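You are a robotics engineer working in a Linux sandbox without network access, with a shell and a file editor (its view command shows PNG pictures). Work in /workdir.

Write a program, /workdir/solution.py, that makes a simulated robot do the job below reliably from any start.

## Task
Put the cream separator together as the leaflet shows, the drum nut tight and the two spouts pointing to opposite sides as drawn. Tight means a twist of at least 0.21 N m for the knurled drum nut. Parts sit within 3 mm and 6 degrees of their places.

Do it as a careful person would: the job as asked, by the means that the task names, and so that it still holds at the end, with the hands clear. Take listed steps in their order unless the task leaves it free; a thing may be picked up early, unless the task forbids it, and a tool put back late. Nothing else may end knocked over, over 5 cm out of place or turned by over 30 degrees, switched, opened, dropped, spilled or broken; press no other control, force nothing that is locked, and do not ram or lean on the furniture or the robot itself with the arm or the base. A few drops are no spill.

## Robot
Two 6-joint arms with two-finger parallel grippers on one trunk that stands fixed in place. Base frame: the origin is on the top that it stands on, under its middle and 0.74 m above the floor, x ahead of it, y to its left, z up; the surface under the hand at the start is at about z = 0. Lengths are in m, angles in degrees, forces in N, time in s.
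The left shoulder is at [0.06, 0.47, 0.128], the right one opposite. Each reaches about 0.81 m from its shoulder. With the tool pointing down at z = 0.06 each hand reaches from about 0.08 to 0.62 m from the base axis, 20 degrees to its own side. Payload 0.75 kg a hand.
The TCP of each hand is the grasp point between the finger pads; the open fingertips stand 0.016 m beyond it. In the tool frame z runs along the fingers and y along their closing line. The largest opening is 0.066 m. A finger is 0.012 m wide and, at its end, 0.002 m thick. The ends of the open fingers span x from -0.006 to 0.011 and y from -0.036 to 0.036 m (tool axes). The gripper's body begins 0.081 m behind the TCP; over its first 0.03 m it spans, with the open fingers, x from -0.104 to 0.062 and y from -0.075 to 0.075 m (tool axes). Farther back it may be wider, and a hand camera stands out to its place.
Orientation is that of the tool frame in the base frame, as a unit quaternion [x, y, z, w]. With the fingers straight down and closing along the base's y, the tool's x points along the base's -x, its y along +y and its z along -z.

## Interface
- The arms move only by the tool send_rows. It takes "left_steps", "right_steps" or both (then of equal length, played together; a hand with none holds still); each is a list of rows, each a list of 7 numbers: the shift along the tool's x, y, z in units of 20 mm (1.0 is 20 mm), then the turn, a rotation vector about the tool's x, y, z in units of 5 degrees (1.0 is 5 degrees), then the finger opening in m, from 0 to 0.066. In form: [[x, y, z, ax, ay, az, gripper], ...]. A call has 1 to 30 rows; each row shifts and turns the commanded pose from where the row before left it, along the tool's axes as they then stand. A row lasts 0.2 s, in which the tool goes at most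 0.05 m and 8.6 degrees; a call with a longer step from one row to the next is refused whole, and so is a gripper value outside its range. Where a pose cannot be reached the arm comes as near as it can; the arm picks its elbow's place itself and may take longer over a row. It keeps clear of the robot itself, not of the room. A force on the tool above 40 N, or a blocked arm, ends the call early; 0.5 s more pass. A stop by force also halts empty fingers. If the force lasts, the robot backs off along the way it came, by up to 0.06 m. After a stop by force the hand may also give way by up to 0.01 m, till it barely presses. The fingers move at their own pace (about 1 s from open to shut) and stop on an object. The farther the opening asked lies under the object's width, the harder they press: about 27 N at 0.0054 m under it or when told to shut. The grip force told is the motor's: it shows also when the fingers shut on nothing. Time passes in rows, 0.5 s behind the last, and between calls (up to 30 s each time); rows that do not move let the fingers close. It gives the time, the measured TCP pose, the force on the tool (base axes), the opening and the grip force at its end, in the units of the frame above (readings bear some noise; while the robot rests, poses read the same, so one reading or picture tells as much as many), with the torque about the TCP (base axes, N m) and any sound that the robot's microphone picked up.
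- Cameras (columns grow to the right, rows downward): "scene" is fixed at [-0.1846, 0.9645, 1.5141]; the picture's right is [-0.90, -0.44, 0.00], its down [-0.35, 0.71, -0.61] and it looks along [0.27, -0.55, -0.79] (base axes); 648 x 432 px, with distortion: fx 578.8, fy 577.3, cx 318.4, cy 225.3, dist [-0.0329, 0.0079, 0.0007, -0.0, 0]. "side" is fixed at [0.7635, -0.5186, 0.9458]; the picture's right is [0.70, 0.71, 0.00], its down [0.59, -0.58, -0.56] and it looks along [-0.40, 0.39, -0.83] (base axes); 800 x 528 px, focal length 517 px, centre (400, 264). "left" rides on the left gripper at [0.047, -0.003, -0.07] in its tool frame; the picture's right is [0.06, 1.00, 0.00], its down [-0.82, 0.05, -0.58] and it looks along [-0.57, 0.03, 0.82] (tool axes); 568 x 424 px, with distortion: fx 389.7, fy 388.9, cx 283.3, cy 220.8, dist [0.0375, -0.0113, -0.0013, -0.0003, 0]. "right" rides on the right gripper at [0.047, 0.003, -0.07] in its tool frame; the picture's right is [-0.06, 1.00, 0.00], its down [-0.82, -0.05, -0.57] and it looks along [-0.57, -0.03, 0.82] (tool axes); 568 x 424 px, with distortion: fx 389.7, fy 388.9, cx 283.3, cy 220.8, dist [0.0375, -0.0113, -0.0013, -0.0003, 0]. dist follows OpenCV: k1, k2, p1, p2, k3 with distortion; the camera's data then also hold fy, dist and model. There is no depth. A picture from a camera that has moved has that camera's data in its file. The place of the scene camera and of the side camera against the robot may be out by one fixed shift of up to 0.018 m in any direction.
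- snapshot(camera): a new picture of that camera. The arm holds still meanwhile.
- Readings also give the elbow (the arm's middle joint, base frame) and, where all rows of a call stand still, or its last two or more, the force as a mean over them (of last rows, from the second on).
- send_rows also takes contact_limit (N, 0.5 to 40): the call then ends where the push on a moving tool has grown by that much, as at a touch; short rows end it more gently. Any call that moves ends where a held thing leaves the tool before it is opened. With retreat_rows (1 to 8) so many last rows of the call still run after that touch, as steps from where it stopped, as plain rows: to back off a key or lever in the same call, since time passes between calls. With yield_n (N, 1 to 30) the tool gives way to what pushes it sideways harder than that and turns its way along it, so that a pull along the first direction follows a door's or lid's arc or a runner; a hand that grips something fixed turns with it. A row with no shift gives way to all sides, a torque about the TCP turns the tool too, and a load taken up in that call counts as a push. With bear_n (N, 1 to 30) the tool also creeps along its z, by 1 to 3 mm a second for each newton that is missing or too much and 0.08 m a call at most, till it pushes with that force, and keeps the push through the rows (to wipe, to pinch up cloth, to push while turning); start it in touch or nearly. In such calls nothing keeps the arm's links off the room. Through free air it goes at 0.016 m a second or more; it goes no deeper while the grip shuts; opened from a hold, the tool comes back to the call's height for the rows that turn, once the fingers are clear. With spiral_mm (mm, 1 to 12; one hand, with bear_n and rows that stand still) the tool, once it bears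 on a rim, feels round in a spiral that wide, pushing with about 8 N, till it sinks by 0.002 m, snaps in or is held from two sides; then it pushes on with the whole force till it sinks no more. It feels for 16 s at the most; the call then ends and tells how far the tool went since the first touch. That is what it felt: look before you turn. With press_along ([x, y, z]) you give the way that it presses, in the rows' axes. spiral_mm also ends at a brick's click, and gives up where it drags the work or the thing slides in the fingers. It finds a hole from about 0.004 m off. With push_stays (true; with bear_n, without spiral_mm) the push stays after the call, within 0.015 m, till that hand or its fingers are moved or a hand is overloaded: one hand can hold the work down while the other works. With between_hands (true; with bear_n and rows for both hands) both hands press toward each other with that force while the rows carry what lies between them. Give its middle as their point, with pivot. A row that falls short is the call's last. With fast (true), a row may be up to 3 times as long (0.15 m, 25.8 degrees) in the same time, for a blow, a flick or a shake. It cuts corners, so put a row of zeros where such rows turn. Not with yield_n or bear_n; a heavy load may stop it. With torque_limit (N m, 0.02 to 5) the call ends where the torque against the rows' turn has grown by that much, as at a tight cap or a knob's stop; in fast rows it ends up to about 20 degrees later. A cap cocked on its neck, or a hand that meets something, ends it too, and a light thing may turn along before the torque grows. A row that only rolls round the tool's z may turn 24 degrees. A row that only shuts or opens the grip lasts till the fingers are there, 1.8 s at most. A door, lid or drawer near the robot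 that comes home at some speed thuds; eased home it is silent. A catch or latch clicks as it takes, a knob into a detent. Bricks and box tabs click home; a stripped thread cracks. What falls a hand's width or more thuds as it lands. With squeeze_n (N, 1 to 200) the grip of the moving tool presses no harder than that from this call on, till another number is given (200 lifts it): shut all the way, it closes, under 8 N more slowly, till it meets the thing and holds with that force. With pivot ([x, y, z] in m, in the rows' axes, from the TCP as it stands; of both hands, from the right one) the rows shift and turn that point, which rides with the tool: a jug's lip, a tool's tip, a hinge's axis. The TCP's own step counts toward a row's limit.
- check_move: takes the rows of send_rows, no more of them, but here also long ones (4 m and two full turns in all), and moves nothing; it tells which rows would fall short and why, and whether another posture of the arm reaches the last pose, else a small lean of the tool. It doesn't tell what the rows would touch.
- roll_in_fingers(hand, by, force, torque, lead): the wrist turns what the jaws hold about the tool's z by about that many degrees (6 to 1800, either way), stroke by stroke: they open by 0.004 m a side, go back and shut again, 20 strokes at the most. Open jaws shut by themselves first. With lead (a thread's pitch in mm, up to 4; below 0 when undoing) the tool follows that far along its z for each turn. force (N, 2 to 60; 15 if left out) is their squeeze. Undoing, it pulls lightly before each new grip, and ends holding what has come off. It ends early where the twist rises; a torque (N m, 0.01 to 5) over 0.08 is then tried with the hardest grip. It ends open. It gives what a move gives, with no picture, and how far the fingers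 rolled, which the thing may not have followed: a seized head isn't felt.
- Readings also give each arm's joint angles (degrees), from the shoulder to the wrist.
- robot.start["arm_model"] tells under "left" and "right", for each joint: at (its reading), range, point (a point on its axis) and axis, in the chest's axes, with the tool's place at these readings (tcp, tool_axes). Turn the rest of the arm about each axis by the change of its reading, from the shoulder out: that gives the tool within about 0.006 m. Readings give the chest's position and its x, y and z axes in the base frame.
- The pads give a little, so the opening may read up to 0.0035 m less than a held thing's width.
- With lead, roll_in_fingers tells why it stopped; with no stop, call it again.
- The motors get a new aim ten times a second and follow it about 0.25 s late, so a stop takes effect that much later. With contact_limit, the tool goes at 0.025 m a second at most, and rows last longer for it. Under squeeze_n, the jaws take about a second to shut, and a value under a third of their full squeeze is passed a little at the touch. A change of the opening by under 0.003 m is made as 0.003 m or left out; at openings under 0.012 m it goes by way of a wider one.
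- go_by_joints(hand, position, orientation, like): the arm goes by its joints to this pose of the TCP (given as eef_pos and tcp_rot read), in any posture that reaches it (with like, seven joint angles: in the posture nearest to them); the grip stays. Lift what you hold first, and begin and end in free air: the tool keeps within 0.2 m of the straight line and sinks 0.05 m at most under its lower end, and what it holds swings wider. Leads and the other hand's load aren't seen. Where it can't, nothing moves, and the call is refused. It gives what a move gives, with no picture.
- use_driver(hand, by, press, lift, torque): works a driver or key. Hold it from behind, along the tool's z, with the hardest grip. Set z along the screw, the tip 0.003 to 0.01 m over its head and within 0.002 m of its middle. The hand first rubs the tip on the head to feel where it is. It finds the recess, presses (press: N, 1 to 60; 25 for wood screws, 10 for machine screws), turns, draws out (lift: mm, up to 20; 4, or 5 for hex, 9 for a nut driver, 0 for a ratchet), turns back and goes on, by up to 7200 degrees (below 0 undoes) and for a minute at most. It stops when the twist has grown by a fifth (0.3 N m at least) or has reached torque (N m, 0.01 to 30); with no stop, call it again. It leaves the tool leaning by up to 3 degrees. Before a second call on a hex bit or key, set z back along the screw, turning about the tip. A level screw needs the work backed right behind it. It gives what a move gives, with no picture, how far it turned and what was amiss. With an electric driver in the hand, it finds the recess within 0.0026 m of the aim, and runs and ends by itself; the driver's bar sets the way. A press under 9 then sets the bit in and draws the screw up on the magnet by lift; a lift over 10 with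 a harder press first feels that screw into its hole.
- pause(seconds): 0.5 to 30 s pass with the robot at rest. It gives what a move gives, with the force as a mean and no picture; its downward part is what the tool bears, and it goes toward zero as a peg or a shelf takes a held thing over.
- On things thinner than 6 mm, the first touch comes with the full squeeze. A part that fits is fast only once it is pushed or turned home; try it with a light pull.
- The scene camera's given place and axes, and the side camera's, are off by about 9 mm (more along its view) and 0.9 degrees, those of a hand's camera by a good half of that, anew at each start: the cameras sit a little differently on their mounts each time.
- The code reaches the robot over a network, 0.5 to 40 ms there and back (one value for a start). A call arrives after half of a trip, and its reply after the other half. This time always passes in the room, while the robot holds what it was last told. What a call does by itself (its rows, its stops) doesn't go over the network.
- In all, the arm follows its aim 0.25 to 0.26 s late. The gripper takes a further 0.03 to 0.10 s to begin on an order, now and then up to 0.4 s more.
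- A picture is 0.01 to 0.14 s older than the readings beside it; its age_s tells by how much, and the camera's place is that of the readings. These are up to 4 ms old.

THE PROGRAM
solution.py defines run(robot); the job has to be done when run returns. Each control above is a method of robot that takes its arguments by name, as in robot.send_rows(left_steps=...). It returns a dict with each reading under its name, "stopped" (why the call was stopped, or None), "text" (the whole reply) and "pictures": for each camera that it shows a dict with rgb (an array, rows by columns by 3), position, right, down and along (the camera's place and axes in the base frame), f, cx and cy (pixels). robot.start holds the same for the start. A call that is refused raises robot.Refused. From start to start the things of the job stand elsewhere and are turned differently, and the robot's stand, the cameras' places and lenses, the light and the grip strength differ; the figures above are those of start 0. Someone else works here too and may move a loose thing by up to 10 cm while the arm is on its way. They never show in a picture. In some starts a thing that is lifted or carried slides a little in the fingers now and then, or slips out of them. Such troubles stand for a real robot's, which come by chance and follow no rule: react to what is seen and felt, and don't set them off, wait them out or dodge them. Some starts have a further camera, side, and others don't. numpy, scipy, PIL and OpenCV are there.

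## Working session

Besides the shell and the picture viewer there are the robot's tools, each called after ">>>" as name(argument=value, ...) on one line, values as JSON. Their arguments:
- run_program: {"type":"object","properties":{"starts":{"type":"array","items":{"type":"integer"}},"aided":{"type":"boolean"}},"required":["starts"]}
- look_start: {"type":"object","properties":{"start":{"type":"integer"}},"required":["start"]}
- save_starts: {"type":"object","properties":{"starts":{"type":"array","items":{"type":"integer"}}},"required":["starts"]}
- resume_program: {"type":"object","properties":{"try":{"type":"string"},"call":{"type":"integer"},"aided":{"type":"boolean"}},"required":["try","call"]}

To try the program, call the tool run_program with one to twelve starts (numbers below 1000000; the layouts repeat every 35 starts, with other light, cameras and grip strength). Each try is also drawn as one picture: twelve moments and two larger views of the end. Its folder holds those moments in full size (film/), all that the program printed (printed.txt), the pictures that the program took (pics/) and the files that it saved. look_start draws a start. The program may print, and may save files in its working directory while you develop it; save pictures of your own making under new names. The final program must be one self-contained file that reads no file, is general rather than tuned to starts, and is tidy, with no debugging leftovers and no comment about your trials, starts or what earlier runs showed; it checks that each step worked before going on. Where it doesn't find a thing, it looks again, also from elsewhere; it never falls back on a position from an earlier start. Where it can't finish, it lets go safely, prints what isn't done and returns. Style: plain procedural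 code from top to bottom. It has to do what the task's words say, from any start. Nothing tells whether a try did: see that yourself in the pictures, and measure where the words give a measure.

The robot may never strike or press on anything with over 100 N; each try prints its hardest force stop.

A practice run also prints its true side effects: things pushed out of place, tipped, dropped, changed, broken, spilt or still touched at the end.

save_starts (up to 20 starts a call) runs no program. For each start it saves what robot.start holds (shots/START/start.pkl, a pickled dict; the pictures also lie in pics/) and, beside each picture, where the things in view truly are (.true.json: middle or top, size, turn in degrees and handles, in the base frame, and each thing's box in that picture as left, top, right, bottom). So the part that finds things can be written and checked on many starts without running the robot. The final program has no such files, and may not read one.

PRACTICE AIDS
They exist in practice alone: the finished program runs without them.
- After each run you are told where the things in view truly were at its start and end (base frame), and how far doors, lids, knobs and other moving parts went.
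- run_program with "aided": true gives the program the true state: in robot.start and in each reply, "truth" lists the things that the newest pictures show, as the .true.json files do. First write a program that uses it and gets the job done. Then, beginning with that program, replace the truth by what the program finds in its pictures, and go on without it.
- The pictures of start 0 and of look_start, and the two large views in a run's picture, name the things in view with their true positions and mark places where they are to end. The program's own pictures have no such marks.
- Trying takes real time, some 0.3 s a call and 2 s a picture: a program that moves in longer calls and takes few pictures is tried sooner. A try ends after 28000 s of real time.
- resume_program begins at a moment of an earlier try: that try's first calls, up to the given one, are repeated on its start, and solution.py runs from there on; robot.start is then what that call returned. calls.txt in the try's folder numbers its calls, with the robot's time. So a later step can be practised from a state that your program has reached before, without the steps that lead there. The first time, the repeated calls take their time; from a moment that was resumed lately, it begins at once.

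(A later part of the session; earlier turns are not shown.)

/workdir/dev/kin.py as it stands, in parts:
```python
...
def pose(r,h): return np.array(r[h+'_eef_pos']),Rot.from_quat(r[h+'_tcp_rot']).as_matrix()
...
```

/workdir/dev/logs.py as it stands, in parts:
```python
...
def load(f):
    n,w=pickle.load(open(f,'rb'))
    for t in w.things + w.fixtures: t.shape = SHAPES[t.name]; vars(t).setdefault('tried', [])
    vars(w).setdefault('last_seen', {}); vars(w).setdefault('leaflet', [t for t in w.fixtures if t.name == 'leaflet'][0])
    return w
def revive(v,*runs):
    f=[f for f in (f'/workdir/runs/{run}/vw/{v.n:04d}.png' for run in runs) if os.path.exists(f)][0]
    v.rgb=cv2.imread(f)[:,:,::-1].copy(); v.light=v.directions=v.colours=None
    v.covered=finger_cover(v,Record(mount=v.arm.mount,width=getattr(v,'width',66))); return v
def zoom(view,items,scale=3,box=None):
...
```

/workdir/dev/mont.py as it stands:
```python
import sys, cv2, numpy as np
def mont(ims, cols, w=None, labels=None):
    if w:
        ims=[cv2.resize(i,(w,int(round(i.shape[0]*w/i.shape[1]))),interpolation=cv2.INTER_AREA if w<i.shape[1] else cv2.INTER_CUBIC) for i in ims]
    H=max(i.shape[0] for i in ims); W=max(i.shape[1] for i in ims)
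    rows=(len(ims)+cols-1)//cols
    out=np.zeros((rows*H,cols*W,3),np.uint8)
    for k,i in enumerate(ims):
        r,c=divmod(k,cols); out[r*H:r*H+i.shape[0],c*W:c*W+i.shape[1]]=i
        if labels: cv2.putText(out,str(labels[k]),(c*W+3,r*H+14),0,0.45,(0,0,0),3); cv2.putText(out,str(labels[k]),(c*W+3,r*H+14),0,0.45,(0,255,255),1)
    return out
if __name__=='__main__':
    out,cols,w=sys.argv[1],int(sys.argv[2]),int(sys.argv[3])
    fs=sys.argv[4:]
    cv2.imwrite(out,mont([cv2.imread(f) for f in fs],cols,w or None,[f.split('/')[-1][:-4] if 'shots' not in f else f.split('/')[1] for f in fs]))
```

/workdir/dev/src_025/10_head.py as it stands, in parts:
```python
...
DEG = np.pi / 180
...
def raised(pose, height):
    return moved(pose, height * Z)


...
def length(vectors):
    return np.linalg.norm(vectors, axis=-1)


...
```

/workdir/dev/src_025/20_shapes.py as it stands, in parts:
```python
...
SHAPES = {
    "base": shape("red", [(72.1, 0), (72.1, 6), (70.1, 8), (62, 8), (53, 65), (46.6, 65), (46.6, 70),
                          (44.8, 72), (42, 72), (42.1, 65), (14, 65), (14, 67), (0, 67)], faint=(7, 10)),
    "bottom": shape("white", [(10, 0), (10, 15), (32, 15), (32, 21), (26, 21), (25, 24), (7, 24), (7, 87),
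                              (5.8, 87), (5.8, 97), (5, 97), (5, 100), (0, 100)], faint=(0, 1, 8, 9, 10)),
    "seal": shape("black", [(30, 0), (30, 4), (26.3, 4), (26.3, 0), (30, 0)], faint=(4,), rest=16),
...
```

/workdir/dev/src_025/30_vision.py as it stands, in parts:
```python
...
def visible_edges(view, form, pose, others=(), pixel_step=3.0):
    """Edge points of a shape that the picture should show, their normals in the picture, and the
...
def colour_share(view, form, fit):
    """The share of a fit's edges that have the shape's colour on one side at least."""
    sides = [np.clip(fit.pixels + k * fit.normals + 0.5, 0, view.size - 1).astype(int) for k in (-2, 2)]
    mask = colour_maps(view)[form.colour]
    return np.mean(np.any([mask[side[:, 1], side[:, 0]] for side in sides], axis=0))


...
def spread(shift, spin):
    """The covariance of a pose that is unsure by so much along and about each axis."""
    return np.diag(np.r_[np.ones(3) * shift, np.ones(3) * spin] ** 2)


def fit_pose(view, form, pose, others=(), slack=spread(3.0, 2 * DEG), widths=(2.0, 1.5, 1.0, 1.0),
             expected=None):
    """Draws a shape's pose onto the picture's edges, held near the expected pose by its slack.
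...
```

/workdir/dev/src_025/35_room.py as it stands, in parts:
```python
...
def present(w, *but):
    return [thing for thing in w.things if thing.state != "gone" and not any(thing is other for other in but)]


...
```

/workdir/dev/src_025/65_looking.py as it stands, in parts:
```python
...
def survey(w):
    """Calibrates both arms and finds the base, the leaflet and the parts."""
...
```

```bash
cd /workdir; cat dev/harness.py; cat dev/e36.py; cat dev/t25.py dev/t26.py; cat dev/ed.py
```

```text
# ===== practice harness (not part of the final program) =====
import pickle as _pickle, time as _time, traceback as _tb, os as _os, json as _json
np.set_printoptions(precision=2, suppress=True, linewidth=220)
_CFG = globals().get('_CFG', {})
_CFG.update(_CFG.get('per', {}).get(int(''.join(c for c in _os.environ.get('LAY', _os.getcwd().split('start')[-1]) if c.isdigit()) or -1), {}))
class _Stop(BaseException): pass
_T0 = _time.time()
class _Logged:
    def __init__(s, robot, n=0):
        s._r = robot; s.start = robot.start; s.Refused = robot.Refused; s.n = n; s.t = robot.start.get('t', 0)
        s.log = [dict(n=n, name='start', args={}, r=s._strip(robot.start))]; s.last = robot.start
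    def _strip(s, r):
        r = dict(r); r['pictures'] = {k: {a: b for a, b in v.items() if a != 'rgb'} for k, v in (r.get('pictures') or {}).items()}; return r
    def __getattr__(s, name):
        f = getattr(s._r, name)
        def call(**k):
            if _time.time() - _T0 > _CFG.get('limit', 11500): raise _Stop
            s.n += 1
            try: r = f(**k)
            except Exception as e:
                s.log.append(dict(n=s.n, name=name, args=k, r=None, err=str(e))); _note('REFUSED', name, str(e)[:200]); raise
            s.t = r.get('t', s.t); s.log.append(dict(n=s.n, name=name, args=k, r=s._strip(r)))
            if 't' in r: s.last = r
            head = r.get('text', '').split('t: ')[0].strip()
            if r.get('stopped') or (head and name != 'snapshot'): _note('  reply', name, (head or r['stopped'])[:300])
            for line in r.get('text', '').split('\n'):
                if 'sound' in line.lower(): _note('  SOUND', line[:200])
            return r
        return call
    def save(s): _pickle.dump(s.log, open('log.pkl', 'wb'))
_R = None; _W = None
def _note(*a):
    open('notes.txt', 'a').write(f'{_R.n if _R else 0} {_R.t if _R else 0:.0f} ' + ' '.join(str(round(float(x), 2)) if isinstance(x, (float, np.floating)) else str(x) for x in a) + '\n')
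def _wrap(name, after=None, before=None):
    if name not in globals(): return
    f = globals()[name]
    def g(*a, **k):
        b = before(*a, **k) if before else None
        r = f(*a, **k)
        if after: after(r, b, *a, **k)
        return r
    globals()[name] = g
def _pose(p): return f'{p[:3, 3]} lean {np.array([p[0, 2], p[1, 2]]) / DEG}'
def _overlay(w, view, extra=()):
    im = view.rgb[:, :, ::-1].copy()
    items = [(s.thing.shape, view.pose @ s.pose, f'{s.thing.name} {s.trust:.1f}', (0, 255, 0), s.thing) for s in view.sightings] + list(extra)
    for form, pose, label, col, th in items:
        px = project(view, visible_edges(view, form, pose, present(w, th) if th is not None else ())[0])
        for u in (px + .5).astype(int): im[u[1], u[0]] = col
        if len(px): u = tuple(px.mean(0).astype(int).tolist()); cv2.putText(im, label, (u[0] - 30, u[1]), 0, .4, (0, 0, 0), 3); cv2.putText(im, label, (u[0] - 30, u[1]), 0, .4, (0, 255, 255), 1)
    _os.makedirs('ov', exist_ok=True); cv2.imwrite(f'ov/{view.n:04d}.jpg', im, [1, 88])
def _snap(view, b, w, arm):
    view.n, view.width = _R.n, arm.width; _os.makedirs('vw', exist_ok=True); cv2.imwrite(f'vw/{view.n:04d}.png', view.rgb[:, :, ::-1]); _overlay(w, view)
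def _study(r, b, w, view, *a):
    _note('  view', view.n, view.arm.hand, 'play', view.play / DEG, ' '.join(f'{s.thing.name}:{s.trust:.2f}' + ('' if s.thing.state != 'seated' else str(((view.pose @ s.pose) - s.thing.pose)[:3, 3].round(1))) for s in view.sightings), 'missed', [t.name for t in present(w) if t.misses])
    _overlay(w, view)
def _held(ok, b, w, arm, step, view, *a):
    if not ok: _note('  held NOT SEEN', view.arm.hand); return
    fit = _FIT; view.held = (step.name, invert(view.pose) @ arm.held.pose)
    _note('  held', view.arm.hand, 'q %.2f share %.2f' % (fit.quality, fit.share), 'change', (arm.hold - b)[:3, 3], turn_between(b, arm.hold) / DEG, 'fit-hold', (view.pose @ _SIGHT.pose - arm.held.pose)[:3, 3], 'lean', arm.held.pose[:2, 2] / DEG, 'w', arm.width)
    _overlay(w, view, [(arm.held.shape, arm.held.pose, 'held', (255, 0, 255), arm.held)])
def _settle(r, b, w, arm, pose, point, *a):
    _note('  settle', _R.n - b[0], 'first', b[1], 'end', carry(tool_pose(arm), point) - carry(pose, point), turn_between(pose, tool_pose(arm)) / DEG)
def _plan(p, b, w, thing, options):
    _note('PLAN', thing.name, thing.state, thing.pose[:3, 3].round(), 'lean', round(lean_of(thing.pose) / DEG), p and (p.arm.hand, 'ASIDE' * p.aside, 'tilt', round(p.tilt / DEG), 'place', round(p.place_yaw / DEG), 'cost', round(float(p.cost), 1)), 'cpu', _time.process_time() - b)
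def _save(w, tag):
    d = Record(**{**vars(w), 'robot': None}); keep = [(v, dict(vars(v))) for v in w.views]; forget_pictures(w)
    _os.makedirs('ck', exist_ok=True); _pickle.dump((_R.n, d), open(f'ck/{_R.n:04d}_{tag}.pkl'.replace(' ', ''), 'wb'))
    for v, k in keep: vars(v).update(k)
    _note('CHECKPOINT', tag, 'cpu', round(_time.process_time()), _time.strftime('%H:%M:%S'), 'MB', __import__('resource').getrusage(0).ru_maxrss // 1024); _R.save()
    if tag == _CFG.get('stop'): raise _Stop
def _surveyed(r, b, w):
    _note('SURVEY', len(w.views), 'missing', missing(w), '|'.join(f'{t.name} {t.pose[:2, 3].round()} h{t.hits:.1f}' + (f' yaw {yaw_of(t.pose) / DEG:.0f}' if t.turned else '') for t in present(w)), 'leaflet', w.fixtures[-1].pose[:2, 3].round(), round(np.arctan2(-w.fixtures[-1].pose[0, 1], w.fixtures[-1].pose[1, 1]) / DEG))
    _save(w, 'survey')
def _seat(s, b, w, arm, step, thing, *a):
    _note('SEAT', step.name, bool(s) and round(_FIT.quality, 2), step.seat, _pose(moved(thing.pose, -w.base.pose[:3, 3])), 'mate', (mate_of(w, step).pose - w.base.pose)[:2, 3]); _overlay(w, w.views[-1], [(thing.shape, thing.pose, '', (255, 0, 255), thing)])
_wrap('snapshot', _snap); _wrap('study', _study); _wrap('survey', _surveyed); _wrap('look_at_seat', _seat); _wrap('push_to_middle', lambda *a: _note('  pushed'))
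def _made(s, b, view, thing, fit):
    global _FIT, _SIGHT
    if thing.state in ('held', 'loose'): _FIT, _SIGHT = fit, s
_wrap('make_sighting', _made)
_wrap('turn_nut', lambda r, b, w, arm, step, h, n: _note('  NUT', h, n, 'twist', r))
_wrap('point_spout', lambda r, b, w, step, t: _note('  POINTED', step.name, yaw_of(t.pose) / DEG))
_wrap('clear_way', lambda r, b, *a: _time.process_time() - b > 1.5 and _note('  slow way', r and len(r), _time.process_time() - b), lambda *a: _time.process_time())
_wrap('put_down', lambda r, b, w, arm: _note('  PUT DOWN', b.name, b.state, b.pose[:3, 3].round(), 'lean', round(lean_of(b.pose) / DEG)), lambda w, arm: arm.held)
_wrap('fallen_fits', lambda r, b, w, v, name, *a: _note('  FALLEN?', name, v.n, len(r), *[f'{f.pose[:3, 3].round()} {f.pose[:3, 2]} q{f.quality:.2f}' for f in r[:1]], 'cpu', _time.process_time() - b), lambda *a: _time.process_time())
def _fallen(r, b, w, v, name):
    t = w.things[-1]
    if len(w.things) > b and t.state == 'loose': _note('  FALLEN', name, _pose(t.pose), 'axis', t.pose[:3, 2], 'low', lowest(t.shape, t.pose)); _overlay(w, w.views[-1], [(t.shape, t.pose, 'fallen', (255, 0, 255), t)])
_wrap('sight_fallen', _fallen, lambda w, *a: len(w.things))
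_wrap('measure_hold', _held, lambda w, arm, *a: arm.hold.copy())
_wrap('find_yaw', lambda r, b, w, thing, views: _note('  yaw', thing.name, r, b / DEG, '->', yaw_of(thing.pose) / DEG), lambda w, thing, views: yaw_of(thing.pose))
_wrap('press_down', lambda r, b, w, arm, **k: _state(arm, _STEP, f'press {k}') if arm.held and not w.plan.aside else _note('  state press', carry(tool_pose(arm), TIPS)))
def _stepped(w, step, *a):
    global _STEP; _STEP = step
_wrap('settle', _settle, lambda w, arm, pose, point, *a: (_R.n, carry(tool_pose(arm), point) - carry(pose, point)))
_wrap('cheapest_plan', _plan, lambda *a: _time.process_time())
_wrap('set_fingers', lambda r, b, w, arm, *a: _note('  fingers', a, 'width', arm.width, 'force', _R.last[arm.hand + '_grip_force']))
def _state(arm, step, tag):
    p = tool_pose(arm) @ arm.hold
    _note('  state', tag, (p - seat_of(_W, step, 0))[:3, 3], 'yaw', yaw_of(p) / DEG, 'lean', p[:2, 2] / DEG, 'F', _R.last[arm.hand + '_force'], 'M', _R.last[arm.hand + '_moment'], 'w', arm.width)
_wrap('lower', lambda r, b, w, arm, start, way: _state(arm, _STEP, f'lower {way:.1f}'))
_wrap('pick_up', lambda r, b, w, step: _save(w, f'hold{len(w.stack)}'))
_wrap('do_step', lambda r, b, w, *a: _save(w, f'done{len(w.stack)}'), _stepped)
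_wrap('bring', lambda r, b, w, *a: _save(w, f'entry{len(w.stack)}'))
def _swung(r, b, w, arm, step, grip, height, start, end):
    want = seat_of(w, step, w.plan.seat_yaw + end, height + PITCH * (end - start) / (360 * DEG)) @ grip
    _note('  swing', round(start / DEG), round(end / DEG), r, 'twist', arm.twist, 'F', _R.last[arm.hand + '_force'], 'M', _R.last[arm.hand + '_moment'], 'w', arm.width, 'lag', turn_between(want, tool_pose(arm)) / DEG, (tool_pose(arm) - want)[:3, 3])
_wrap('swing', _swung)
_wrap('measure_height', lambda r, b, w, arm, step, thing, h: (_note('  height', h, '->', r, _pose(moved(thing.pose, -w.base.pose[:3, 3]))), _overlay(w, w.views[-1], [(thing.shape, thing.pose, '', (255, 0, 255), thing)])))
_mishap_init = lambda s, *a: (_note('MISHAP', *a), Exception.__init__(s, *a))[1]
Mishap.__init__ = _mishap_init
def _load(robot):
    n, w = _pickle.load(open(_CFG['resume'], 'rb')); w.robot = robot; robot.n = n
    for t in w.things + w.fixtures: t.shape = SHAPES[t.name]; vars(t).setdefault('tried', [])
    vars(w).setdefault('last_seen', {}); vars(w).setdefault('leaflet', [t for t in w.fixtures if t.name == 'leaflet'][0]); vars(w).setdefault('placed', None)
    for h, a in w.arms.items():
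        for k, v in vars(make_arm(h)).items(): vars(a).setdefault(k, v)
    return w
if 'only' in _CFG:
    class _Steps(list):
        def __getitem__(s, k): return [list(s)[i] for i in _CFG['only']][k] if isinstance(k, slice) else list(s)[k]
    STEPS = _Steps(STEPS)
def _woke(w, *a):
    global _W; _W = w
if _CFG.get('resume'): wake = _load; survey = lambda w: None
_wrap('wake', _woke); _wrap('back_off', None, lambda w: _save(w, 'mishap'))
_run = run
def run(robot):
    global _R
    _R = robot = _Logged(robot)
    try: globals().get('experiment', _run)(robot)
    except _Stop: pass
    except Exception: print(_tb.format_exc()[-700:]); _note(_tb.format_exc())
    finally:
        if _W is not None: _CFG['stop'] = None; _save(_W, 'end')
        print('calls', robot.n, 't', robot.t, 'cpu', round(_time.process_time()), 'steps', _W and len(_W.stack))
def persist(w, action, step):
    for attempt in range(_CFG.get('tries', 5)):
        try:
            if attempt and w.plan:
                _save(w, 'mishap'); back_off(w)
            return action(w, step)
        except Mishap as mishap:
            reason = str(mishap)
            if 'not found' in reason: break
    _save(w, 'giveup')
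    raise Mishap(reason)
_search = search
def search(w, found, unseen, limit): _search(w, found, unseen, limit if not w.floor == 0 else min(limit, _CFG.get('views', 8)))
# one deliberate drop inside the real assembly
_rng = np.random.default_rng(int(''.join(c for c in __import__('os').getcwd().split('start')[-1] if c.isdigit()) or 0))
_hold_at = hold_at
def hold_at(w, arm, step, pose):
    k = [i for i, s in enumerate(list(STEPS)) if s is step]
    if k and k[0] in _CFG.get('drop', []) and not w.plan.aside:
        _CFG['drop'].remove(k[0])
        if arm.lost: renew_aim(w, arm)
        path = clear_way(w, arm, true_joints(arm), joints_for(arm, pose @ invert(arm.hold)))
        if path:
            n = int(_rng.integers(1, max(4, len(path) * 0.55))); opening = arm.width + 6; send = w.robot.send_rows
            def once(**k):
                key = arm.hand + '_steps'; rows = k[key][:n + 2]; rows[n][6] = rows[n + 1][6] = min(opening, 66) / 1000
                del w.robot.send_rows; send(**{key: rows}); r = dict(send(**{key: [[0] * 7]})); r['stopped'] = 'DROPPED'; return r
            w.robot.send_rows = once
            _note('FALLEN drop', step.name, 'row', n, 'of', len(path)); drive(w, arm, path)
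    return _hold_at(w, arm, step, pose)
import sys; sys.path.insert(0,'/workdir/dev')
from logs import *
run,name=sys.argv[1],sys.argv[2]; form=SHAPES[name]; true=frame([float(sys.argv[3]),float(sys.argv[4]),form.rest]); ims=[]
for f in sorted(glob.glob(f'/workdir/runs/{run}/ck/*.pkl')):
    pass
w=load(f); seen=0
for view in w.views:
    if len(sys.argv)>5 and not int(sys.argv[5])<=view.n<=int(sys.argv[6]): continue
    revive(view,run); others=[t for t in present(w) if t.name!=name and t.state=='standing']
    sh=visible_edges(view,form,true,others)[2]
    if sh<.2: continue
    fit=locate(view,form,true,5,others)
    if not fit: continue
    C=apart(form,candidates(view,form,unexplained(view,form.colour),[frame(Z*form.rest)]),10)
    rank=[i for i,p in enumerate(C) if length((p-true)[:2,3])<12]
    print(view.n,view.arm.hand,'far %.0f share %.2f q %.2f col %.2f lean %.1f dz %.1f'%(length(true[:3,3]-view.pose[:3,3]),sh,fit.quality,colour_share(view,form,fit),lean_of(fit.pose)/DEG,fit.pose[2,3]-form.rest),(fit.pose-true)[:2,3],'rank',rank,[s.thing.name for s in view.sightings if s.thing.name==name])
    im=zoom(view,[(fit.pixels[fit.matched],(0,255,0)),(fit.pixels[~fit.matched],(0,0,255))],3); im=cv2.resize(im,(400,400)); cv2.putText(im,str(view.n),(5,20),0,.6,(0,255,255),2); ims.append(im)
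ims=ims[:12]+[ims[0]*0]*(-len(ims[:12])%4)
cv2.imwrite('/workdir/dev/v/a.png',np.vstack([np.hstack(ims[i:i+4]) for i in range(0,len(ims),4)]))
print([(t.name,t.state,t.pose[:3,3].round(),round(t.hits,2),t.misses) for t in w.things if t.name==name])
"""quality of the fit at the true place, in all survey views"""
import sys; sys.path.insert(0,'/workdir/dev')
from logs import *
from multiprocessing import Pool
def one(run):
    f=glob.glob(f'/workdir/runs/{run}/ck/*survey.pkl'); out=[]
    if not f: return out
    w=load(f[0])
    for view in w.views:
        try: revive(view,run)
        except Exception: continue
        for t in present(w):
            far=length(t.pose[:3,3]-view.pose[:3,3]); others=present(w,t)
            if far>480 or visible_edges(view,t.shape,t.pose,others)[2]<.75: continue
            fit=locate(view,t.shape,t.pose,3,others)
            if fit: out.append((t.name,run,view.n,fit.quality,colour_share(view,t.shape,fit),far))
    return out
if __name__=='__main__':
    runs=[os.path.basename(f) for f in sorted(glob.glob('/workdir/runs/02[2-9]*')) if '024_start54' not in f]
    R=[r for o in Pool(2).map(one,runs,1) for r in o]; pickle.dump(R,open('/tmp/q.pkl','wb'))
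    for name in SHAPES:
        r=[x for x in R if x[0]==name]
        if not r: continue
        q=np.array([x[3] for x in r]); c=np.array([x[4] for x in r]); bad=sorted(r,key=lambda x:x[3])[:4]
        print(f'{name:12} n {len(r):4} q {np.quantile(q,[.01,.05,.25,.5])} <.6: {np.mean(q<.6):.2f} col {np.quantile(c,[.01,.05,.25])} <.55: {np.mean(c<.55):.2f}',' '.join(f'{x[1][-2:]}:{x[2]}' for x in bad))
def sub(f,a,b):
    f='/workdir/'+f; s=open(f).read(); assert s.count(a)==1,(f,s.count(a),a); open(f,'w').write(s.replace(a,b))
def redo(f,name,text):
    import re
    f='/workdir/'+f; s=open(f).read(); m=re.search(r'^def '+name+r'\(.*?(?=^\S|\Z)',s[:],re.S|re.M)
    a=s.index('def '+name+'(') if s.startswith('def '+name+'(') else s.index('\ndef '+name+'(')+1
    m=re.search(r'\n\n\n(?=\S)',s[a:]); b=a+m.start() if m else len(s.rstrip('\n'))
    open(f,'w').write(s[:a]+text.strip('\n')+s[b:] if text.strip() else s[:a-3]+s[b:])
```

```bash
cd /workdir; cat > dev/t27.py <<'E'
import sys; sys.path.insert(0,'/workdir/dev')
from logs import *
rows={}
for f in sorted(glob.glob('/workdir/runs/0[12]*/ck/*survey.pkl')):
    run=f.split('/')[3]; st=int(run.split('start')[1])
    try: w=load(f)
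    except Exception as e: continue
    P=lambda n:[(t.pose[:2,3].round().tolist(),round(t.hits,1)) for t in present(w) if t.name==n]
    rows.setdefault(st%35,[]).append((run,P('tap'),P('holder'),len(w.views)))
for k in sorted(rows):
    for r in rows[k][-2:]: print(k,*r)
E
python dev/t27.py; grep -l '"tap\|tap' shots/*/*.true.json shots/*/pics/*.true.json 2>/dev/null | head -5
```

```text
0 016_start0 [([535.0, -122.0], np.float64(4.2))] [([558.0, -248.0], np.float64(2.7))] 18
0 017_start0 [([534.0, -120.0], np.float64(4.2))] [([557.0, -247.0], np.float64(1.9))] 16
1 023_start71 [([340.0, -184.0], np.float64(4.2))] [([560.0, -295.0], np.float64(3.7))] 29
2 022_start37 [([541.0, -268.0], np.float64(1.7))] [] 18
2 025_start72 [] [([557.0, -245.0], np.float64(4.2))] 30
3 022_start38 [([231.0, -283.0], np.float64(1.5))] [([560.0, -194.0], np.float64(1.4))] 14
3 025_start73 [([231.0, -283.0], np.float64(1.5))] [([560.0, -193.0], np.float64(1.9))] 21
4 022_start39 [([647.0, -386.0], np.float64(1.9))] [([566.0, -294.0], np.float64(2.7))] 16
4 025_start74 [([647.0, -384.0], np.float64(1.8))] [([567.0, -293.0], np.float64(2.1))] 12
5 022_start40 [([480.0, -158.0], np.float64(4.4))] [([560.0, -295.0], np.float64(0.8))] 20
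5 025_start75 [([479.0, -157.0], np.float64(4.3))] [([559.0, -295.0], np.float64(2.2))] 18
6 019_start6 [([483.0, -290.0], np.float64(3.3))] [([567.0, -291.0], np.float64(1.8))] 18
6 025_start76 [([483.0, -289.0], np.float64(1.5))] [([568.0, -291.0], np.float64(2.4))] 14
7 019_start7 [([494.0, -156.0], np.float64(3.4))] [([559.0, -301.0], np.float64(2.4))] 18
7 025_start77 [([493.0, -156.0], np.float64(3.9))] [([559.0, -303.0], np.float64(2.3))] 17
8 023_start43 [([194.0, -179.0], np.float64(1.8))] [([562.0, -299.0], np.float64(1.8))] 13
8 025_start78 [([193.0, -179.0], np.float64(1.7))] [([562.0, -299.0], np.float64(1.6))] 14
9 023_start44 [([114.0, -148.0], np.float64(1.7))] [([563.0, -296.0], np.float64(2.4))] 16
9 025_start79 [([115.0, -147.0], np.float64(1.7))] [([563.0, -296.0], np.float64(1.4))] 14
10 023_start45 [([481.0, -435.0], np.float64(2.5))] [([559.0, -300.0], np.float64(2.2))] 15
10 025_start80 [([481.0, -434.0], np.float64(5.9))] [([559.0, -299.0], np.float64(4.8))] 30
11 023_start46 [([553.0, -308.0], np.float64(7.4))] [([573.0, -244.0], np.float64(6.0))] 30
11 025_start81 [([553.0, -308.0], np.float64(1.6))] [([573.0, -244.0], np.float64(1.8))] 15
12 023_start47 [([223.0, -481.0], np.float64(1.6))] [([454.0, -300.0], np.float64(3.0))] 17
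12 025_start82 [([223.0, -481.0], np.float64(1.8))] [([454.0, -300.0], np.float64(2.5))] 18
13 023_start48 [([443.0, -185.0], np.float64(3.1))] [([554.0, -301.0], np.float64(2.2))] 13
13 025_start83 [([444.0, -184.0], np.float64(3.8))] [([555.0, -301.0], np.float64(4.7))] 30
14 020_start14 [([541.0, -209.0], np.float64(4.8))] [([561.0, -292.0], np.float64(7.6))] 32
14 023_start49 [([540.0, -209.0], np.float64(1.9))] [([560.0, -292.0], np.float64(2.0))] 16
15 020_start15 [([546.0, -66.0], np.float64(3.3))] [([560.0, -293.0], np.float64(2.3))] 17
15 023_start50 [([546.0, -66.0], np.float64(4.6))] [([560.0, -293.0], np.float64(2.1))] 17
16 017_start16 [([582.0, -354.0], np.float64(1.5))] [([560.0, -302.0], np.float64(1.8))] 18
16 023_start51 [([582.0, -351.0], np.float64(3.3))] [([561.0, -300.0], np.float64(2.5))] 20
17 020_start17 [([289.0, -41.0], np.float64(12.7))] [([559.0, -193.0], np.float64(3.1))] 32
17 023_start52 [([290.0, -42.0], np.float64(4.8))] [([560.0, -195.0], np.float64(2.7))] 23
18 024_start53 [([548.0, -224.0], np.float64(2.4))] [([560.0, -302.0], np.float64(1.2))] 14
19 020_start19 [] [([566.0, -243.0], np.float64(7.7))] 32
19 024_start54 [] [([566.0, -245.0], np.float64(4.1))] 30
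20 020_start20 [([591.0, -234.0], np.float64(5.3))] [([558.0, -194.0], np.float64(4.3))] 25
20 024_start55 [([590.0, -235.0], np.float64(1.8))] [([558.0, -195.0], np.float64(2.2))] 19
21 020_start21 [([650.0, -366.0], np.float64(4.7))] [([565.0, -303.0], np.float64(4.0))] 27
21 024_start56 [([650.0, -368.0], np.float64(1.8))] [([566.0, -305.0], np.float64(1.8))] 13
22 020_start22 [([480.0, -5.0], np.float64(5.0))] [([510.0, -246.0], np.float64(1.6))] 15
22 024_start57 [([480.0, -4.0], np.float64(3.7))] [([511.0, -245.0], np.float64(2.2))] 16
23 020_start23 [([298.0, -128.0], np.float64(2.7))] [([562.0, -296.0], np.float64(2.8))] 18
23 024_start58 [([298.0, -129.0], np.float64(2.7))] [([563.0, -297.0], np.float64(2.2))] 14
24 020_start24 [([519.0, -121.0], np.float64(4.6))] [([563.0, -246.0], np.float64(2.6))] 19
24 024_start59 [([519.0, -121.0], np.float64(2.6))] [([562.0, -246.0], np.float64(1.8))] 16
25 024_start60 [([234.0, -17.0], np.float64(12.0))] [([558.0, -197.0], np.float64(2.2))] 31
26 020_start26 [([445.0, 68.0], np.float64(4.0))] [([513.0, -241.0], np.float64(2.6))] 17
26 024_start61 [([445.0, 69.0], np.float64(4.3))] [([513.0, -240.0], np.float64(2.6))] 19
27 022_start27 [([358.0, -448.0], np.float64(3.2))] [([564.0, -293.0], np.float64(2.2))] 15
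27 024_start62 [([359.0, -447.0], np.float64(9.8))] [([564.0, -292.0], np.float64(4.5))] 26
28 022_start28 [([558.0, -132.0], np.float64(3.6))] [([559.0, -297.0], np.float64(6.1))] 30
28 023_start63 [([558.0, -130.0], np.float64(2.7))] [([559.0, -297.0], np.float64(1.5))] 16
29 022_start29 [([356.0, -519.0], np.float64(1.7))] [([563.0, -306.0], np.float64(2.6))] 15
29 024_start64 [([356.0, -518.0], np.float64(5.5))] [([563.0, -304.0], np.float64(4.2))] 23
30 017_start30 [([666.0, -341.0], np.float64(1.9))] [([560.0, -298.0], np.float64(1.6))] 18
30 024_start65 [([666.0, -340.0], np.float64(2.7))] [([560.0, -297.0], np.float64(2.9))] 20
31 022_start31 [([622.0, -275.0], np.float64(7.7))] [([566.0, -194.0], np.float64(7.2))] 30
32 022_start32 [([388.0, -439.0], np.float64(2.1))] [([559.0, -293.0], np.float64(2.7))] 17
33 022_start33 [([365.0, -90.0], np.float64(4.1))] [([510.0, -247.0], np.float64(1.5))] 13
34 022_start34 [([438.0, -98.0], np.float64(3.5))] [([455.0, -301.0], np.float64(1.7))] 15
```

```bash
cd /workdir; cat > dev/t28.py <<'E'
import sys; sys.path.insert(0,'/workdir/dev')
from logs import *
ims=[]
for run in ('025_start72','024_start54','020_start19'):
    w=load(glob.glob(f'/workdir/runs/{run}/ck/*survey.pkl')[0]); H=[t for t in present(w) if t.name=='holder'][0]; form=SHAPES['tap']
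    for view in w.views:
        try: revive(view,run)
        except Exception: continue
        best=None
        if visible_edges(view,form,raised(H.pose,10),present(w))[2]<.5 or length(H.pose[:3,3]-view.pose[:3,3])>480: continue
        for z in (0,5,10,15,20,27):
            fit=fit_pose(view,form,raised(H.pose,z),present(w),spread(np.array([.5,.5,4]),1*DEG),(3,2,1.5,1,1,1))
            if fit and (best is None or fit.quality>best.quality): best=fit
        if not best: continue
        print(run,view.n,'far',round(length(H.pose[:3,3]-view.pose[:3,3])),(best.pose-H.pose)[:3,3],'lean',best.pose[:2,2]/DEG,'q %.2f sh %.2f col %.2f'%(best.quality,best.share,colour_share(view,form,best)),[s.thing.name for s in view.sightings if s.thing is H])
        im=zoom(view,[(best.pixels[best.matched],(0,255,0)),(best.pixels[~best.matched],(0,0,255))],3); 
        im=cv2.resize(im,(300,400)); cv2.putText(im,run[-2:]+':'+str(view.n),(5,20),0,.6,(0,255,255),2); ims.append(im)
ims=ims[:15]+[ims[0]*0]*(-len(ims[:15])%5)
cv2.imwrite('/workdir/dev/v/a.png',np.vstack([np.hstack(ims[i:i+5]) for i in range(0,len(ims),5)]))
E
python dev/t28.py
```

```text
025_start72 40 far 403 [ 0.05 -0.19  4.49] lean [ 0.11 -0.77] q 0.18 sh 0.85 col 0.44 ['holder']
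025_start72 58 far 346 [0.02 0.1  0.48] lean [-0.01  0.11] q 0.11 sh 0.85 col 0.35 ['holder']
025_start72 62 far 450 [-0.09 -0.   -4.74] lean [-0.5   0.14] q 0.31 sh 0.77 col 0.77 ['holder']
025_start72 64 far 438 [0.05 0.02 3.36] lean [ 0.31 -0.06] q 0.09 sh 0.82 col 0.21 ['holder']
024_start54 40 far 464 [-0.02 -0.02 26.99] lean [-0.26  0.64] q 0.29 sh 0.95 col 0.14 ['holder']
024_start54 54 far 422 [-0.03  0.25 20.96] lean [-0.11  1.06] q 0.18 sh 0.92 col 0.04 ['holder']
024_start54 72 far 426 [-0.05  0.14  7.11] lean [-0.12  0.41] q 0.26 sh 0.86 col 0.09 ['holder']
020_start19 45 far 424 [-0.08  0.01  3.95] lean [ 0.1  -0.12] q 0.19 sh 0.83 col 0.09 ['holder']
020_start19 51 far 354 [-0.09 -0.05 25.47] lean [0.26 0.1 ] q 0.23 sh 1.00 col 0.10 ['holder']
020_start19 57 far 364 [-0.02  0.11  4.82] lean [-0.11  0.28] q 0.19 sh 0.87 col 0.06 ['holder']
```

View /workdir/dev/v/a.png

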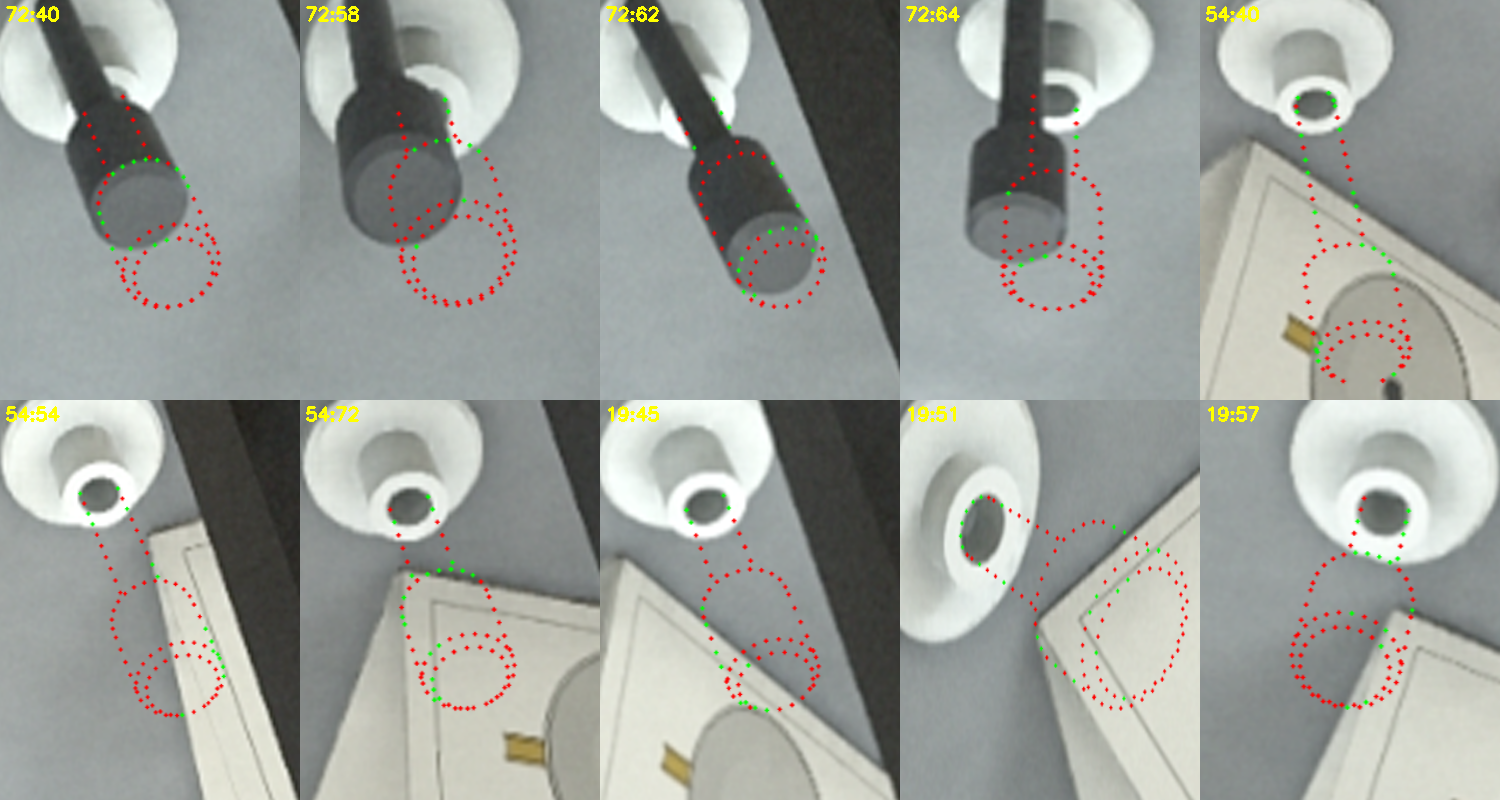

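```bash
cd /workdir; ls shots/19 shots/19/pics; python - <<'E'
import json,glob
for f in glob.glob('/workdir/shots/19/**/*.true.json',recursive=True):
    j=json.load(open(f)); print(f)
    for t in (j if isinstance(j,list) else j.get('things',j)): print('  ',str(t)[:150])
E
python dev/mont.py dev/v/a.png 2 800 $(ls shots/19/pics/*scene.png shots/19/pics/*side.png runs/024_start54/pics/*scene.png runs/024_start54/pics/*side.png 2>/dev/null | head -4); grep SURVEY runs/024_start54/notes.txt
```

```text
shots/19:
pics
start.pkl

shots/19/pics:
000_left.json
000_left.png
000_left.true.json
000_right.json
000_right.png
000_right.true.json
000_scene.json
000_scene.png
000_scene.true.json
000_side.json
000_side.png
000_side.true.json
/workdir/shots/19/pics/000_side.true.json
   {'name': 'drum bottom', 'centre': [0.147, 0.166, 0.05], 'size': [0.064, 0.064, 0.1], 'yaw': -151.0, 'tilt': 0, 'foot_top_z': [0.0, 0.1], 'box': [515, 
   {'name': 'drum seal', 'centre': [0.301, 0.012, 0.018], 'size': [0.06, 0.06, 0.004], 'yaw': -96.0, 'tilt': 0, 'foot_top_z': [0.016, 0.02], 'box': [406,
   {'name': 'milk distributor', 'centre': [0.396, 0.112, 0.027], 'size': [0.05, 0.05, 0.054], 'yaw': -170.0, 'tilt': 0, 'foot_top_z': [0.0, 0.054], 'box'
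   {'name': 'cone disc', 'centre': [0.343, 0.399, 0.028], 'size': [0.051, 0.051, 0.015], 'yaw': -88.0, 'tilt': 0, 'foot_top_z': [0.021, 0.036], 'box': [6
   {'name': 'cone disc', 'centre': [0.346, 0.319, 0.028], 'size': [0.051, 0.051, 0.015], 'yaw': -88.0, 'tilt': 0, 'foot_top_z': [0.021, 0.036], 'box': [5
   {'name': 'cone disc', 'centre': [0.349, 0.239, 0.028], 'size': [0.051, 0.051, 0.015], 'yaw': -88.0, 'tilt': 0, 'foot_top_z': [0.021, 0.036], 'box': [5
   {'name': 'cone disc', 'centre': [0.423, 0.402, 0.028], 'size': [0.051, 0.051, 0.015], 'yaw': -88.0, 'tilt': 0, 'foot_top_z': [0.021, 0.036], 'box': [6
   {'name': 'cone disc', 'centre': [0.426, 0.322, 0.028], 'size': [0.051, 0.051, 0.015], 'yaw': -88.0, 'tilt': 0, 'foot_top_z': [0.021, 0.036], 'box': [5
   {'name': 'cone disc', 'centre': [0.429, 0.242, 0.028], 'size': [0.051, 0.051, 0.015], 'yaw': -88.0, 'tilt': 0, 'foot_top_z': [0.021, 0.036], 'box': [5
   {'name': 'cone disc', 'centre': [0.503, 0.405, 0.028], 'size': [0.051, 0.051, 0.015], 'yaw': -88.0, 'tilt': 0, 'foot_top_z': [0.021, 0.036], 'box': [5
   {'name': 'cone disc', 'centre': [0.506, 0.325, 0.028], 'size': [0.051, 0.051, 0.015], 'yaw': -88.0, 'tilt': 0, 'foot_top_z': [0.021, 0.036], 'box': [5
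   {'name': 'brass top disc', 'centre': [0.509, 0.245, 0.032], 'size': [0.051, 0.051, 0.023], 'yaw': -88.0, 'tilt': 0, 'foot_top_z': [0.021, 0.044], 'box
   {'name': 'drum hood', 'centre': [0.507, 0.078, 0.031], 'size': [0.062, 0.062, 0.062], 'yaw': -77.0, 'tilt': 0, 'foot_top_z': [0.0, 0.062], 'box': [384
   {'name': 'skim milk spout', 'centre': [0.195, -0.221, 0.034], 'size': [0.167, 0.102, 0.067], 'yaw': -141.0, 'tilt': 0, 'foot_top_z': [0.0, 0.067], 'bo
   {'name': 'cream spout', 'centre': [0.379, -0.191, 0.027], 'size': [0.167, 0.102, 0.053], 'yaw': -97.0, 'tilt': 0, 'foot_top_z': [0.0, 0.053], 'box': [
   {'name': 'float chamber', 'centre': [0.225, -0.463, 0.019], 'size': [0.102, 0.102, 0.038], 'yaw': 145.0, 'tilt': 0, 'foot_top_z': [0.0, 0.038], 'box':
/workdir/shots/19/pics/000_scene.true.json
   {'name': 'drum bottom', 'centre': [0.147, 0.166, 0.05], 'size': [0.064, 0.064, 0.1], 'yaw': -151.0, 'tilt': 0, 'foot_top_z': [0.0, 0.1], 'box': [218, 
   {'name': 'drum seal', 'centre': [0.301, 0.012, 0.018], 'size': [0.06, 0.06, 0.004], 'yaw': -96.0, 'tilt': 0, 'foot_top_z': [0.016, 0.02], 'box': [299,
   {'name': 'milk distributor', 'centre': [0.396, 0.112, 0.027], 'size': [0.05, 0.05, 0.054], 'yaw': -170.0, 'tilt': 0, 'foot_top_z': [0.0, 0.054], 'box'
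   {'name': 'cone disc', 'centre': [0.343, 0.399, 0.028], 'size': [0.051, 0.051, 0.015], 'yaw': -88.0, 'tilt': 0, 'foot_top_z': [0.021, 0.036], 'box': [2
   {'name': 'cone disc', 'centre': [0.346, 0.319, 0.028], 'size': [0.051, 0.051, 0.015], 'yaw': -88.0, 'tilt': 0, 'foot_top_z': [0.021, 0.036], 'box': [2
   {'name': 'cone disc', 'centre': [0.349, 0.239, 0.028], 'size': [0.051, 0.051, 0.015], 'yaw': -88.0, 'tilt': 0, 'foot_top_z': [0.021, 0.036], 'box': [2
   {'name': 'cone disc', 'centre': [0.423, 0.402, 0.028], 'size': [0.051, 0.051, 0.015], 'yaw': -88.0, 'tilt': 0, 'foot_top_z': [0.021, 0.036], 'box': [2
   {'name': 'cone disc', 'centre': [0.426, 0.322, 0.028], 'size': [0.051, 0.051, 0.015], 'yaw': -88.0, 'tilt': 0, 'foot_top_z': [0.021, 0.036], 'box': [2
   {'name': 'cone disc', 'centre': [0.429, 0.242, 0.028], 'size': [0.051, 0.051, 0.015], 'yaw': -88.0, 'tilt': 0, 'foot_top_z': [0.021, 0.036], 'box': [2
   {'name': 'cone disc', 'centre': [0.503, 0.405, 0.028], 'size': [0.051, 0.051, 0.015], 'yaw': -88.0, 'tilt': 0, 'foot_top_z': [0.021, 0.036], 'box': [2
   {'name': 'cone disc', 'centre': [0.506, 0.325, 0.028], 'size': [0.051, 0.051, 0.015], 'yaw': -88.0, 'tilt': 0, 'foot_top_z': [0.021, 0.036]}
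   {'name': 'brass top disc', 'centre': [0.509, 0.245, 0.032], 'size': [0.051, 0.051, 0.023], 'yaw': -88.0, 'tilt': 0, 'foot_top_z': [0.021, 0.044], 'box
   {'name': 'drum hood', 'centre': [0.507, 0.078, 0.031], 'size': [0.062, 0.062, 0.062], 'yaw': -77.0, 'tilt': 0, 'foot_top_z': [0.0, 0.062], 'box': [345
   {'name': 'skim milk spout', 'centre': [0.195, -0.221, 0.034], 'size': [0.167, 0.102, 0.067], 'yaw': -141.0, 'tilt': 0, 'foot_top_z': [0.0, 0.067], 'bo
   {'name': 'cream spout', 'centre': [0.379, -0.191, 0.027], 'size': [0.167, 0.102, 0.053], 'yaw': -97.0, 'tilt': 0, 'foot_top_z': [0.0, 0.053], 'box': [
   {'name': 'float chamber', 'centre': [0.225, -0.463, 0.019], 'size': [0.102, 0.102, 0.038], 'yaw': 145.0, 'tilt': 0, 'foot_top_z': [0.0, 0.038], 'box':
/workdir/shots/19/pics/000_right.true.json
   {'name': 'drum bottom', 'centre': [0.147, 0.166, 0.05], 'size': [0.064, 0.064, 0.1], 'yaw': -151.0, 'tilt': 0, 'foot_top_z': [0.0, 0.1]}
   {'name': 'drum seal', 'centre': [0.301, 0.012, 0.018], 'size': [0.06, 0.06, 0.004], 'yaw': -96.0, 'tilt': 0, 'foot_top_z': [0.016, 0.02], 'box': [272,
   {'name': 'milk distributor', 'centre': [0.396, 0.112, 0.027], 'size': [0.05, 0.05, 0.054], 'yaw': -170.0, 'tilt': 0, 'foot_top_z': [0.0, 0.054], 'box'
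   {'name': 'cone disc', 'centre': [0.343, 0.399, 0.028], 'size': [0.051, 0.051, 0.015], 'yaw': -88.0, 'tilt': 0, 'foot_top_z': [0.021, 0.036]}
   {'name': 'cone disc', 'centre': [0.346, 0.319, 0.028], 'size': [0.051, 0.051, 0.015], 'yaw': -88.0, 'tilt': 0, 'foot_top_z': [0.021, 0.036]}
   {'name': 'cone disc', 'centre': [0.349, 0.239, 0.028], 'size': [0.051, 0.051, 0.015], 'yaw': -88.0, 'tilt': 0, 'foot_top_z': [0.021, 0.036], 'box': [5
   {'name': 'cone disc', 'centre': [0.423, 0.402, 0.028], 'size': [0.051, 0.051, 0.015], 'yaw': -88.0, 'tilt': 0, 'foot_top_z': [0.021, 0.036]}
   {'name': 'cone disc', 'centre': [0.426, 0.322, 0.028], 'size': [0.051, 0.051, 0.015], 'yaw': -88.0, 'tilt': 0, 'foot_top_z': [0.021, 0.036]}
   {'name': 'cone disc', 'centre': [0.429, 0.242, 0.028], 'size': [0.051, 0.051, 0.015], 'yaw': -88.0, 'tilt': 0, 'foot_top_z': [0.021, 0.036], 'box': [5
   {'name': 'cone disc', 'centre': [0.503, 0.405, 0.028], 'size': [0.051, 0.051, 0.015], 'yaw': -88.0, 'tilt': 0, 'foot_top_z': [0.021, 0.036]}
   {'name': 'cone disc', 'centre': [0.506, 0.325, 0.028], 'size': [0.051, 0.051, 0.015], 'yaw': -88.0, 'tilt': 0, 'foot_top_z': [0.021, 0.036]}
   {'name': 'brass top disc', 'centre': [0.509, 0.245, 0.032], 'size': [0.051, 0.051, 0.023], 'yaw': -88.0, 'tilt': 0, 'foot_top_z': [0.021, 0.044]}
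   {'name': 'drum hood', 'centre': [0.507, 0.078, 0.031], 'size': [0.062, 0.062, 0.062], 'yaw': -77.0, 'tilt': 0, 'foot_top_z': [0.0, 0.062], 'box': [346
   {'name': 'skim milk spout', 'centre': [0.195, -0.221, 0.034], 'size': [0.167, 0.102, 0.067], 'yaw': -141.0, 'tilt': 0, 'foot_top_z': [0.0, 0.067], 'bo
   {'name': 'cream spout', 'centre': [0.379, -0.191, 0.027], 'size': [0.167, 0.102, 0.053], 'yaw': -97.0, 'tilt': 0, 'foot_top_z': [0.0, 0.053], 'box': [
   {'name': 'float chamber', 'centre': [0.225, -0.463, 0.019], 'size': [0.102, 0.102, 0.038], 'yaw': 145.0, 'tilt': 0, 'foot_top_z': [0.0, 0.038]}
/workdir/shots/19/pics/000_left.true.json
   {'name': 'drum bottom', 'centre': [0.147, 0.166, 0.05], 'size': [0.064, 0.064, 0.1], 'yaw': -151.0, 'tilt': 0, 'foot_top_z': [0.0, 0.1]}
   {'name': 'drum seal', 'centre': [0.301, 0.012, 0.018], 'size': [0.06, 0.06, 0.004], 'yaw': -96.0, 'tilt': 0, 'foot_top_z': [0.016, 0.02], 'box': [-21,
   {'name': 'milk distributor', 'centre': [0.396, 0.112, 0.027], 'size': [0.05, 0.05, 0.054], 'yaw': -170.0, 'tilt': 0, 'foot_top_z': [0.0, 0.054], 'box'
   {'name': 'cone disc', 'centre': [0.343, 0.399, 0.028], 'size': [0.051, 0.051, 0.015], 'yaw': -88.0, 'tilt': 0, 'foot_top_z': [0.021, 0.036], 'box': [4
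   {'name': 'cone disc', 'centre': [0.346, 0.319, 0.028], 'size': [0.051, 0.051, 0.015], 'yaw': -88.0, 'tilt': 0, 'foot_top_z': [0.021, 0.036], 'box': [3
   {'name': 'cone disc', 'centre': [0.349, 0.239, 0.028], 'size': [0.051, 0.051, 0.015], 'yaw': -88.0, 'tilt': 0, 'foot_top_z': [0.021, 0.036], 'box': [2
   {'name': 'cone disc', 'centre': [0.423, 0.402, 0.028], 'size': [0.051, 0.051, 0.015], 'yaw': -88.0, 'tilt': 0, 'foot_top_z': [0.021, 0.036], 'box': [3
   {'name': 'cone disc', 'centre': [0.426, 0.322, 0.028], 'size': [0.051, 0.051, 0.015], 'yaw': -88.0, 'tilt': 0, 'foot_top_z': [0.021, 0.036], 'box': [3
   {'name': 'cone disc', 'centre': [0.429, 0.242, 0.028], 'size': [0.051, 0.051, 0.015], 'yaw': -88.0, 'tilt': 0, 'foot_top_z': [0.021, 0.036], 'box': [2
   {'name': 'cone disc', 'centre': [0.503, 0.405, 0.028], 'size': [0.051, 0.051, 0.015], 'yaw': -88.0, 'tilt': 0, 'foot_top_z': [0.021, 0.036], 'box': [3
   {'name': 'cone disc', 'centre': [0.506, 0.325, 0.028], 'size': [0.051, 0.051, 0.015], 'yaw': -88.0, 'tilt': 0, 'foot_top_z': [0.021, 0.036], 'box': [3
   {'name': 'brass top disc', 'centre': [0.509, 0.245, 0.032], 'size': [0.051, 0.051, 0.023], 'yaw': -88.0, 'tilt': 0, 'foot_top_z': [0.021, 0.044], 'box
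   {'name': 'drum hood', 'centre': [0.507, 0.078, 0.031], 'size': [0.062, 0.062, 0.062], 'yaw': -77.0, 'tilt': 0, 'foot_top_z': [0.0, 0.062], 'box': [98,
   {'name': 'skim milk spout', 'centre': [0.195, -0.221, 0.034], 'size': [0.167, 0.102, 0.067], 'yaw': -141.0, 'tilt': 0, 'foot_top_z': [0.0, 0.067]}
   {'name': 'cream spout', 'centre': [0.379, -0.191, 0.027], 'size': [0.167, 0.102, 0.053], 'yaw': -97.0, 'tilt': 0, 'foot_top_z': [0.0, 0.053]}
   {'name': 'float chamber', 'centre': [0.225, -0.463, 0.019], 'size': [0.102, 0.102, 0.038], 'yaw': 145.0, 'tilt': 0, 'foot_top_z': [0.0, 0.038]}
72 133 SURVEY 30 missing ['tap'] base [414. -20.] h0.5 yaw 0|holder [ 566. -245.] h4.1|seal [305.  12.] h5.4 yaw 175|float [ 555. -131.] h4.0|hood [511.  79.] h3.2|distributor [400. 112.] h4.1|cream spout [ 388. -160.] h2.0 yaw -97|skim spout [ 226. -201.] h2.2 yaw -140|nut [323. 115.] h5.8|top disc [513. 247.] h3.5|disc [509. 328.] h3.3|disc [429. 324.] h4.6|disc [432. 244.] h3.6|disc [352. 241.] h3.4|disc [425. 405.] h4.7|disc [506. 408.] h3.9|disc [348. 321.] h3.4|bowl [ 482. -442.] h8.7|chamber [ 231. -465.] h2.6|bottom [150. 165.] h3.2|disc [345. 401.] h2.0 leaflet [606. -20.] 0
```

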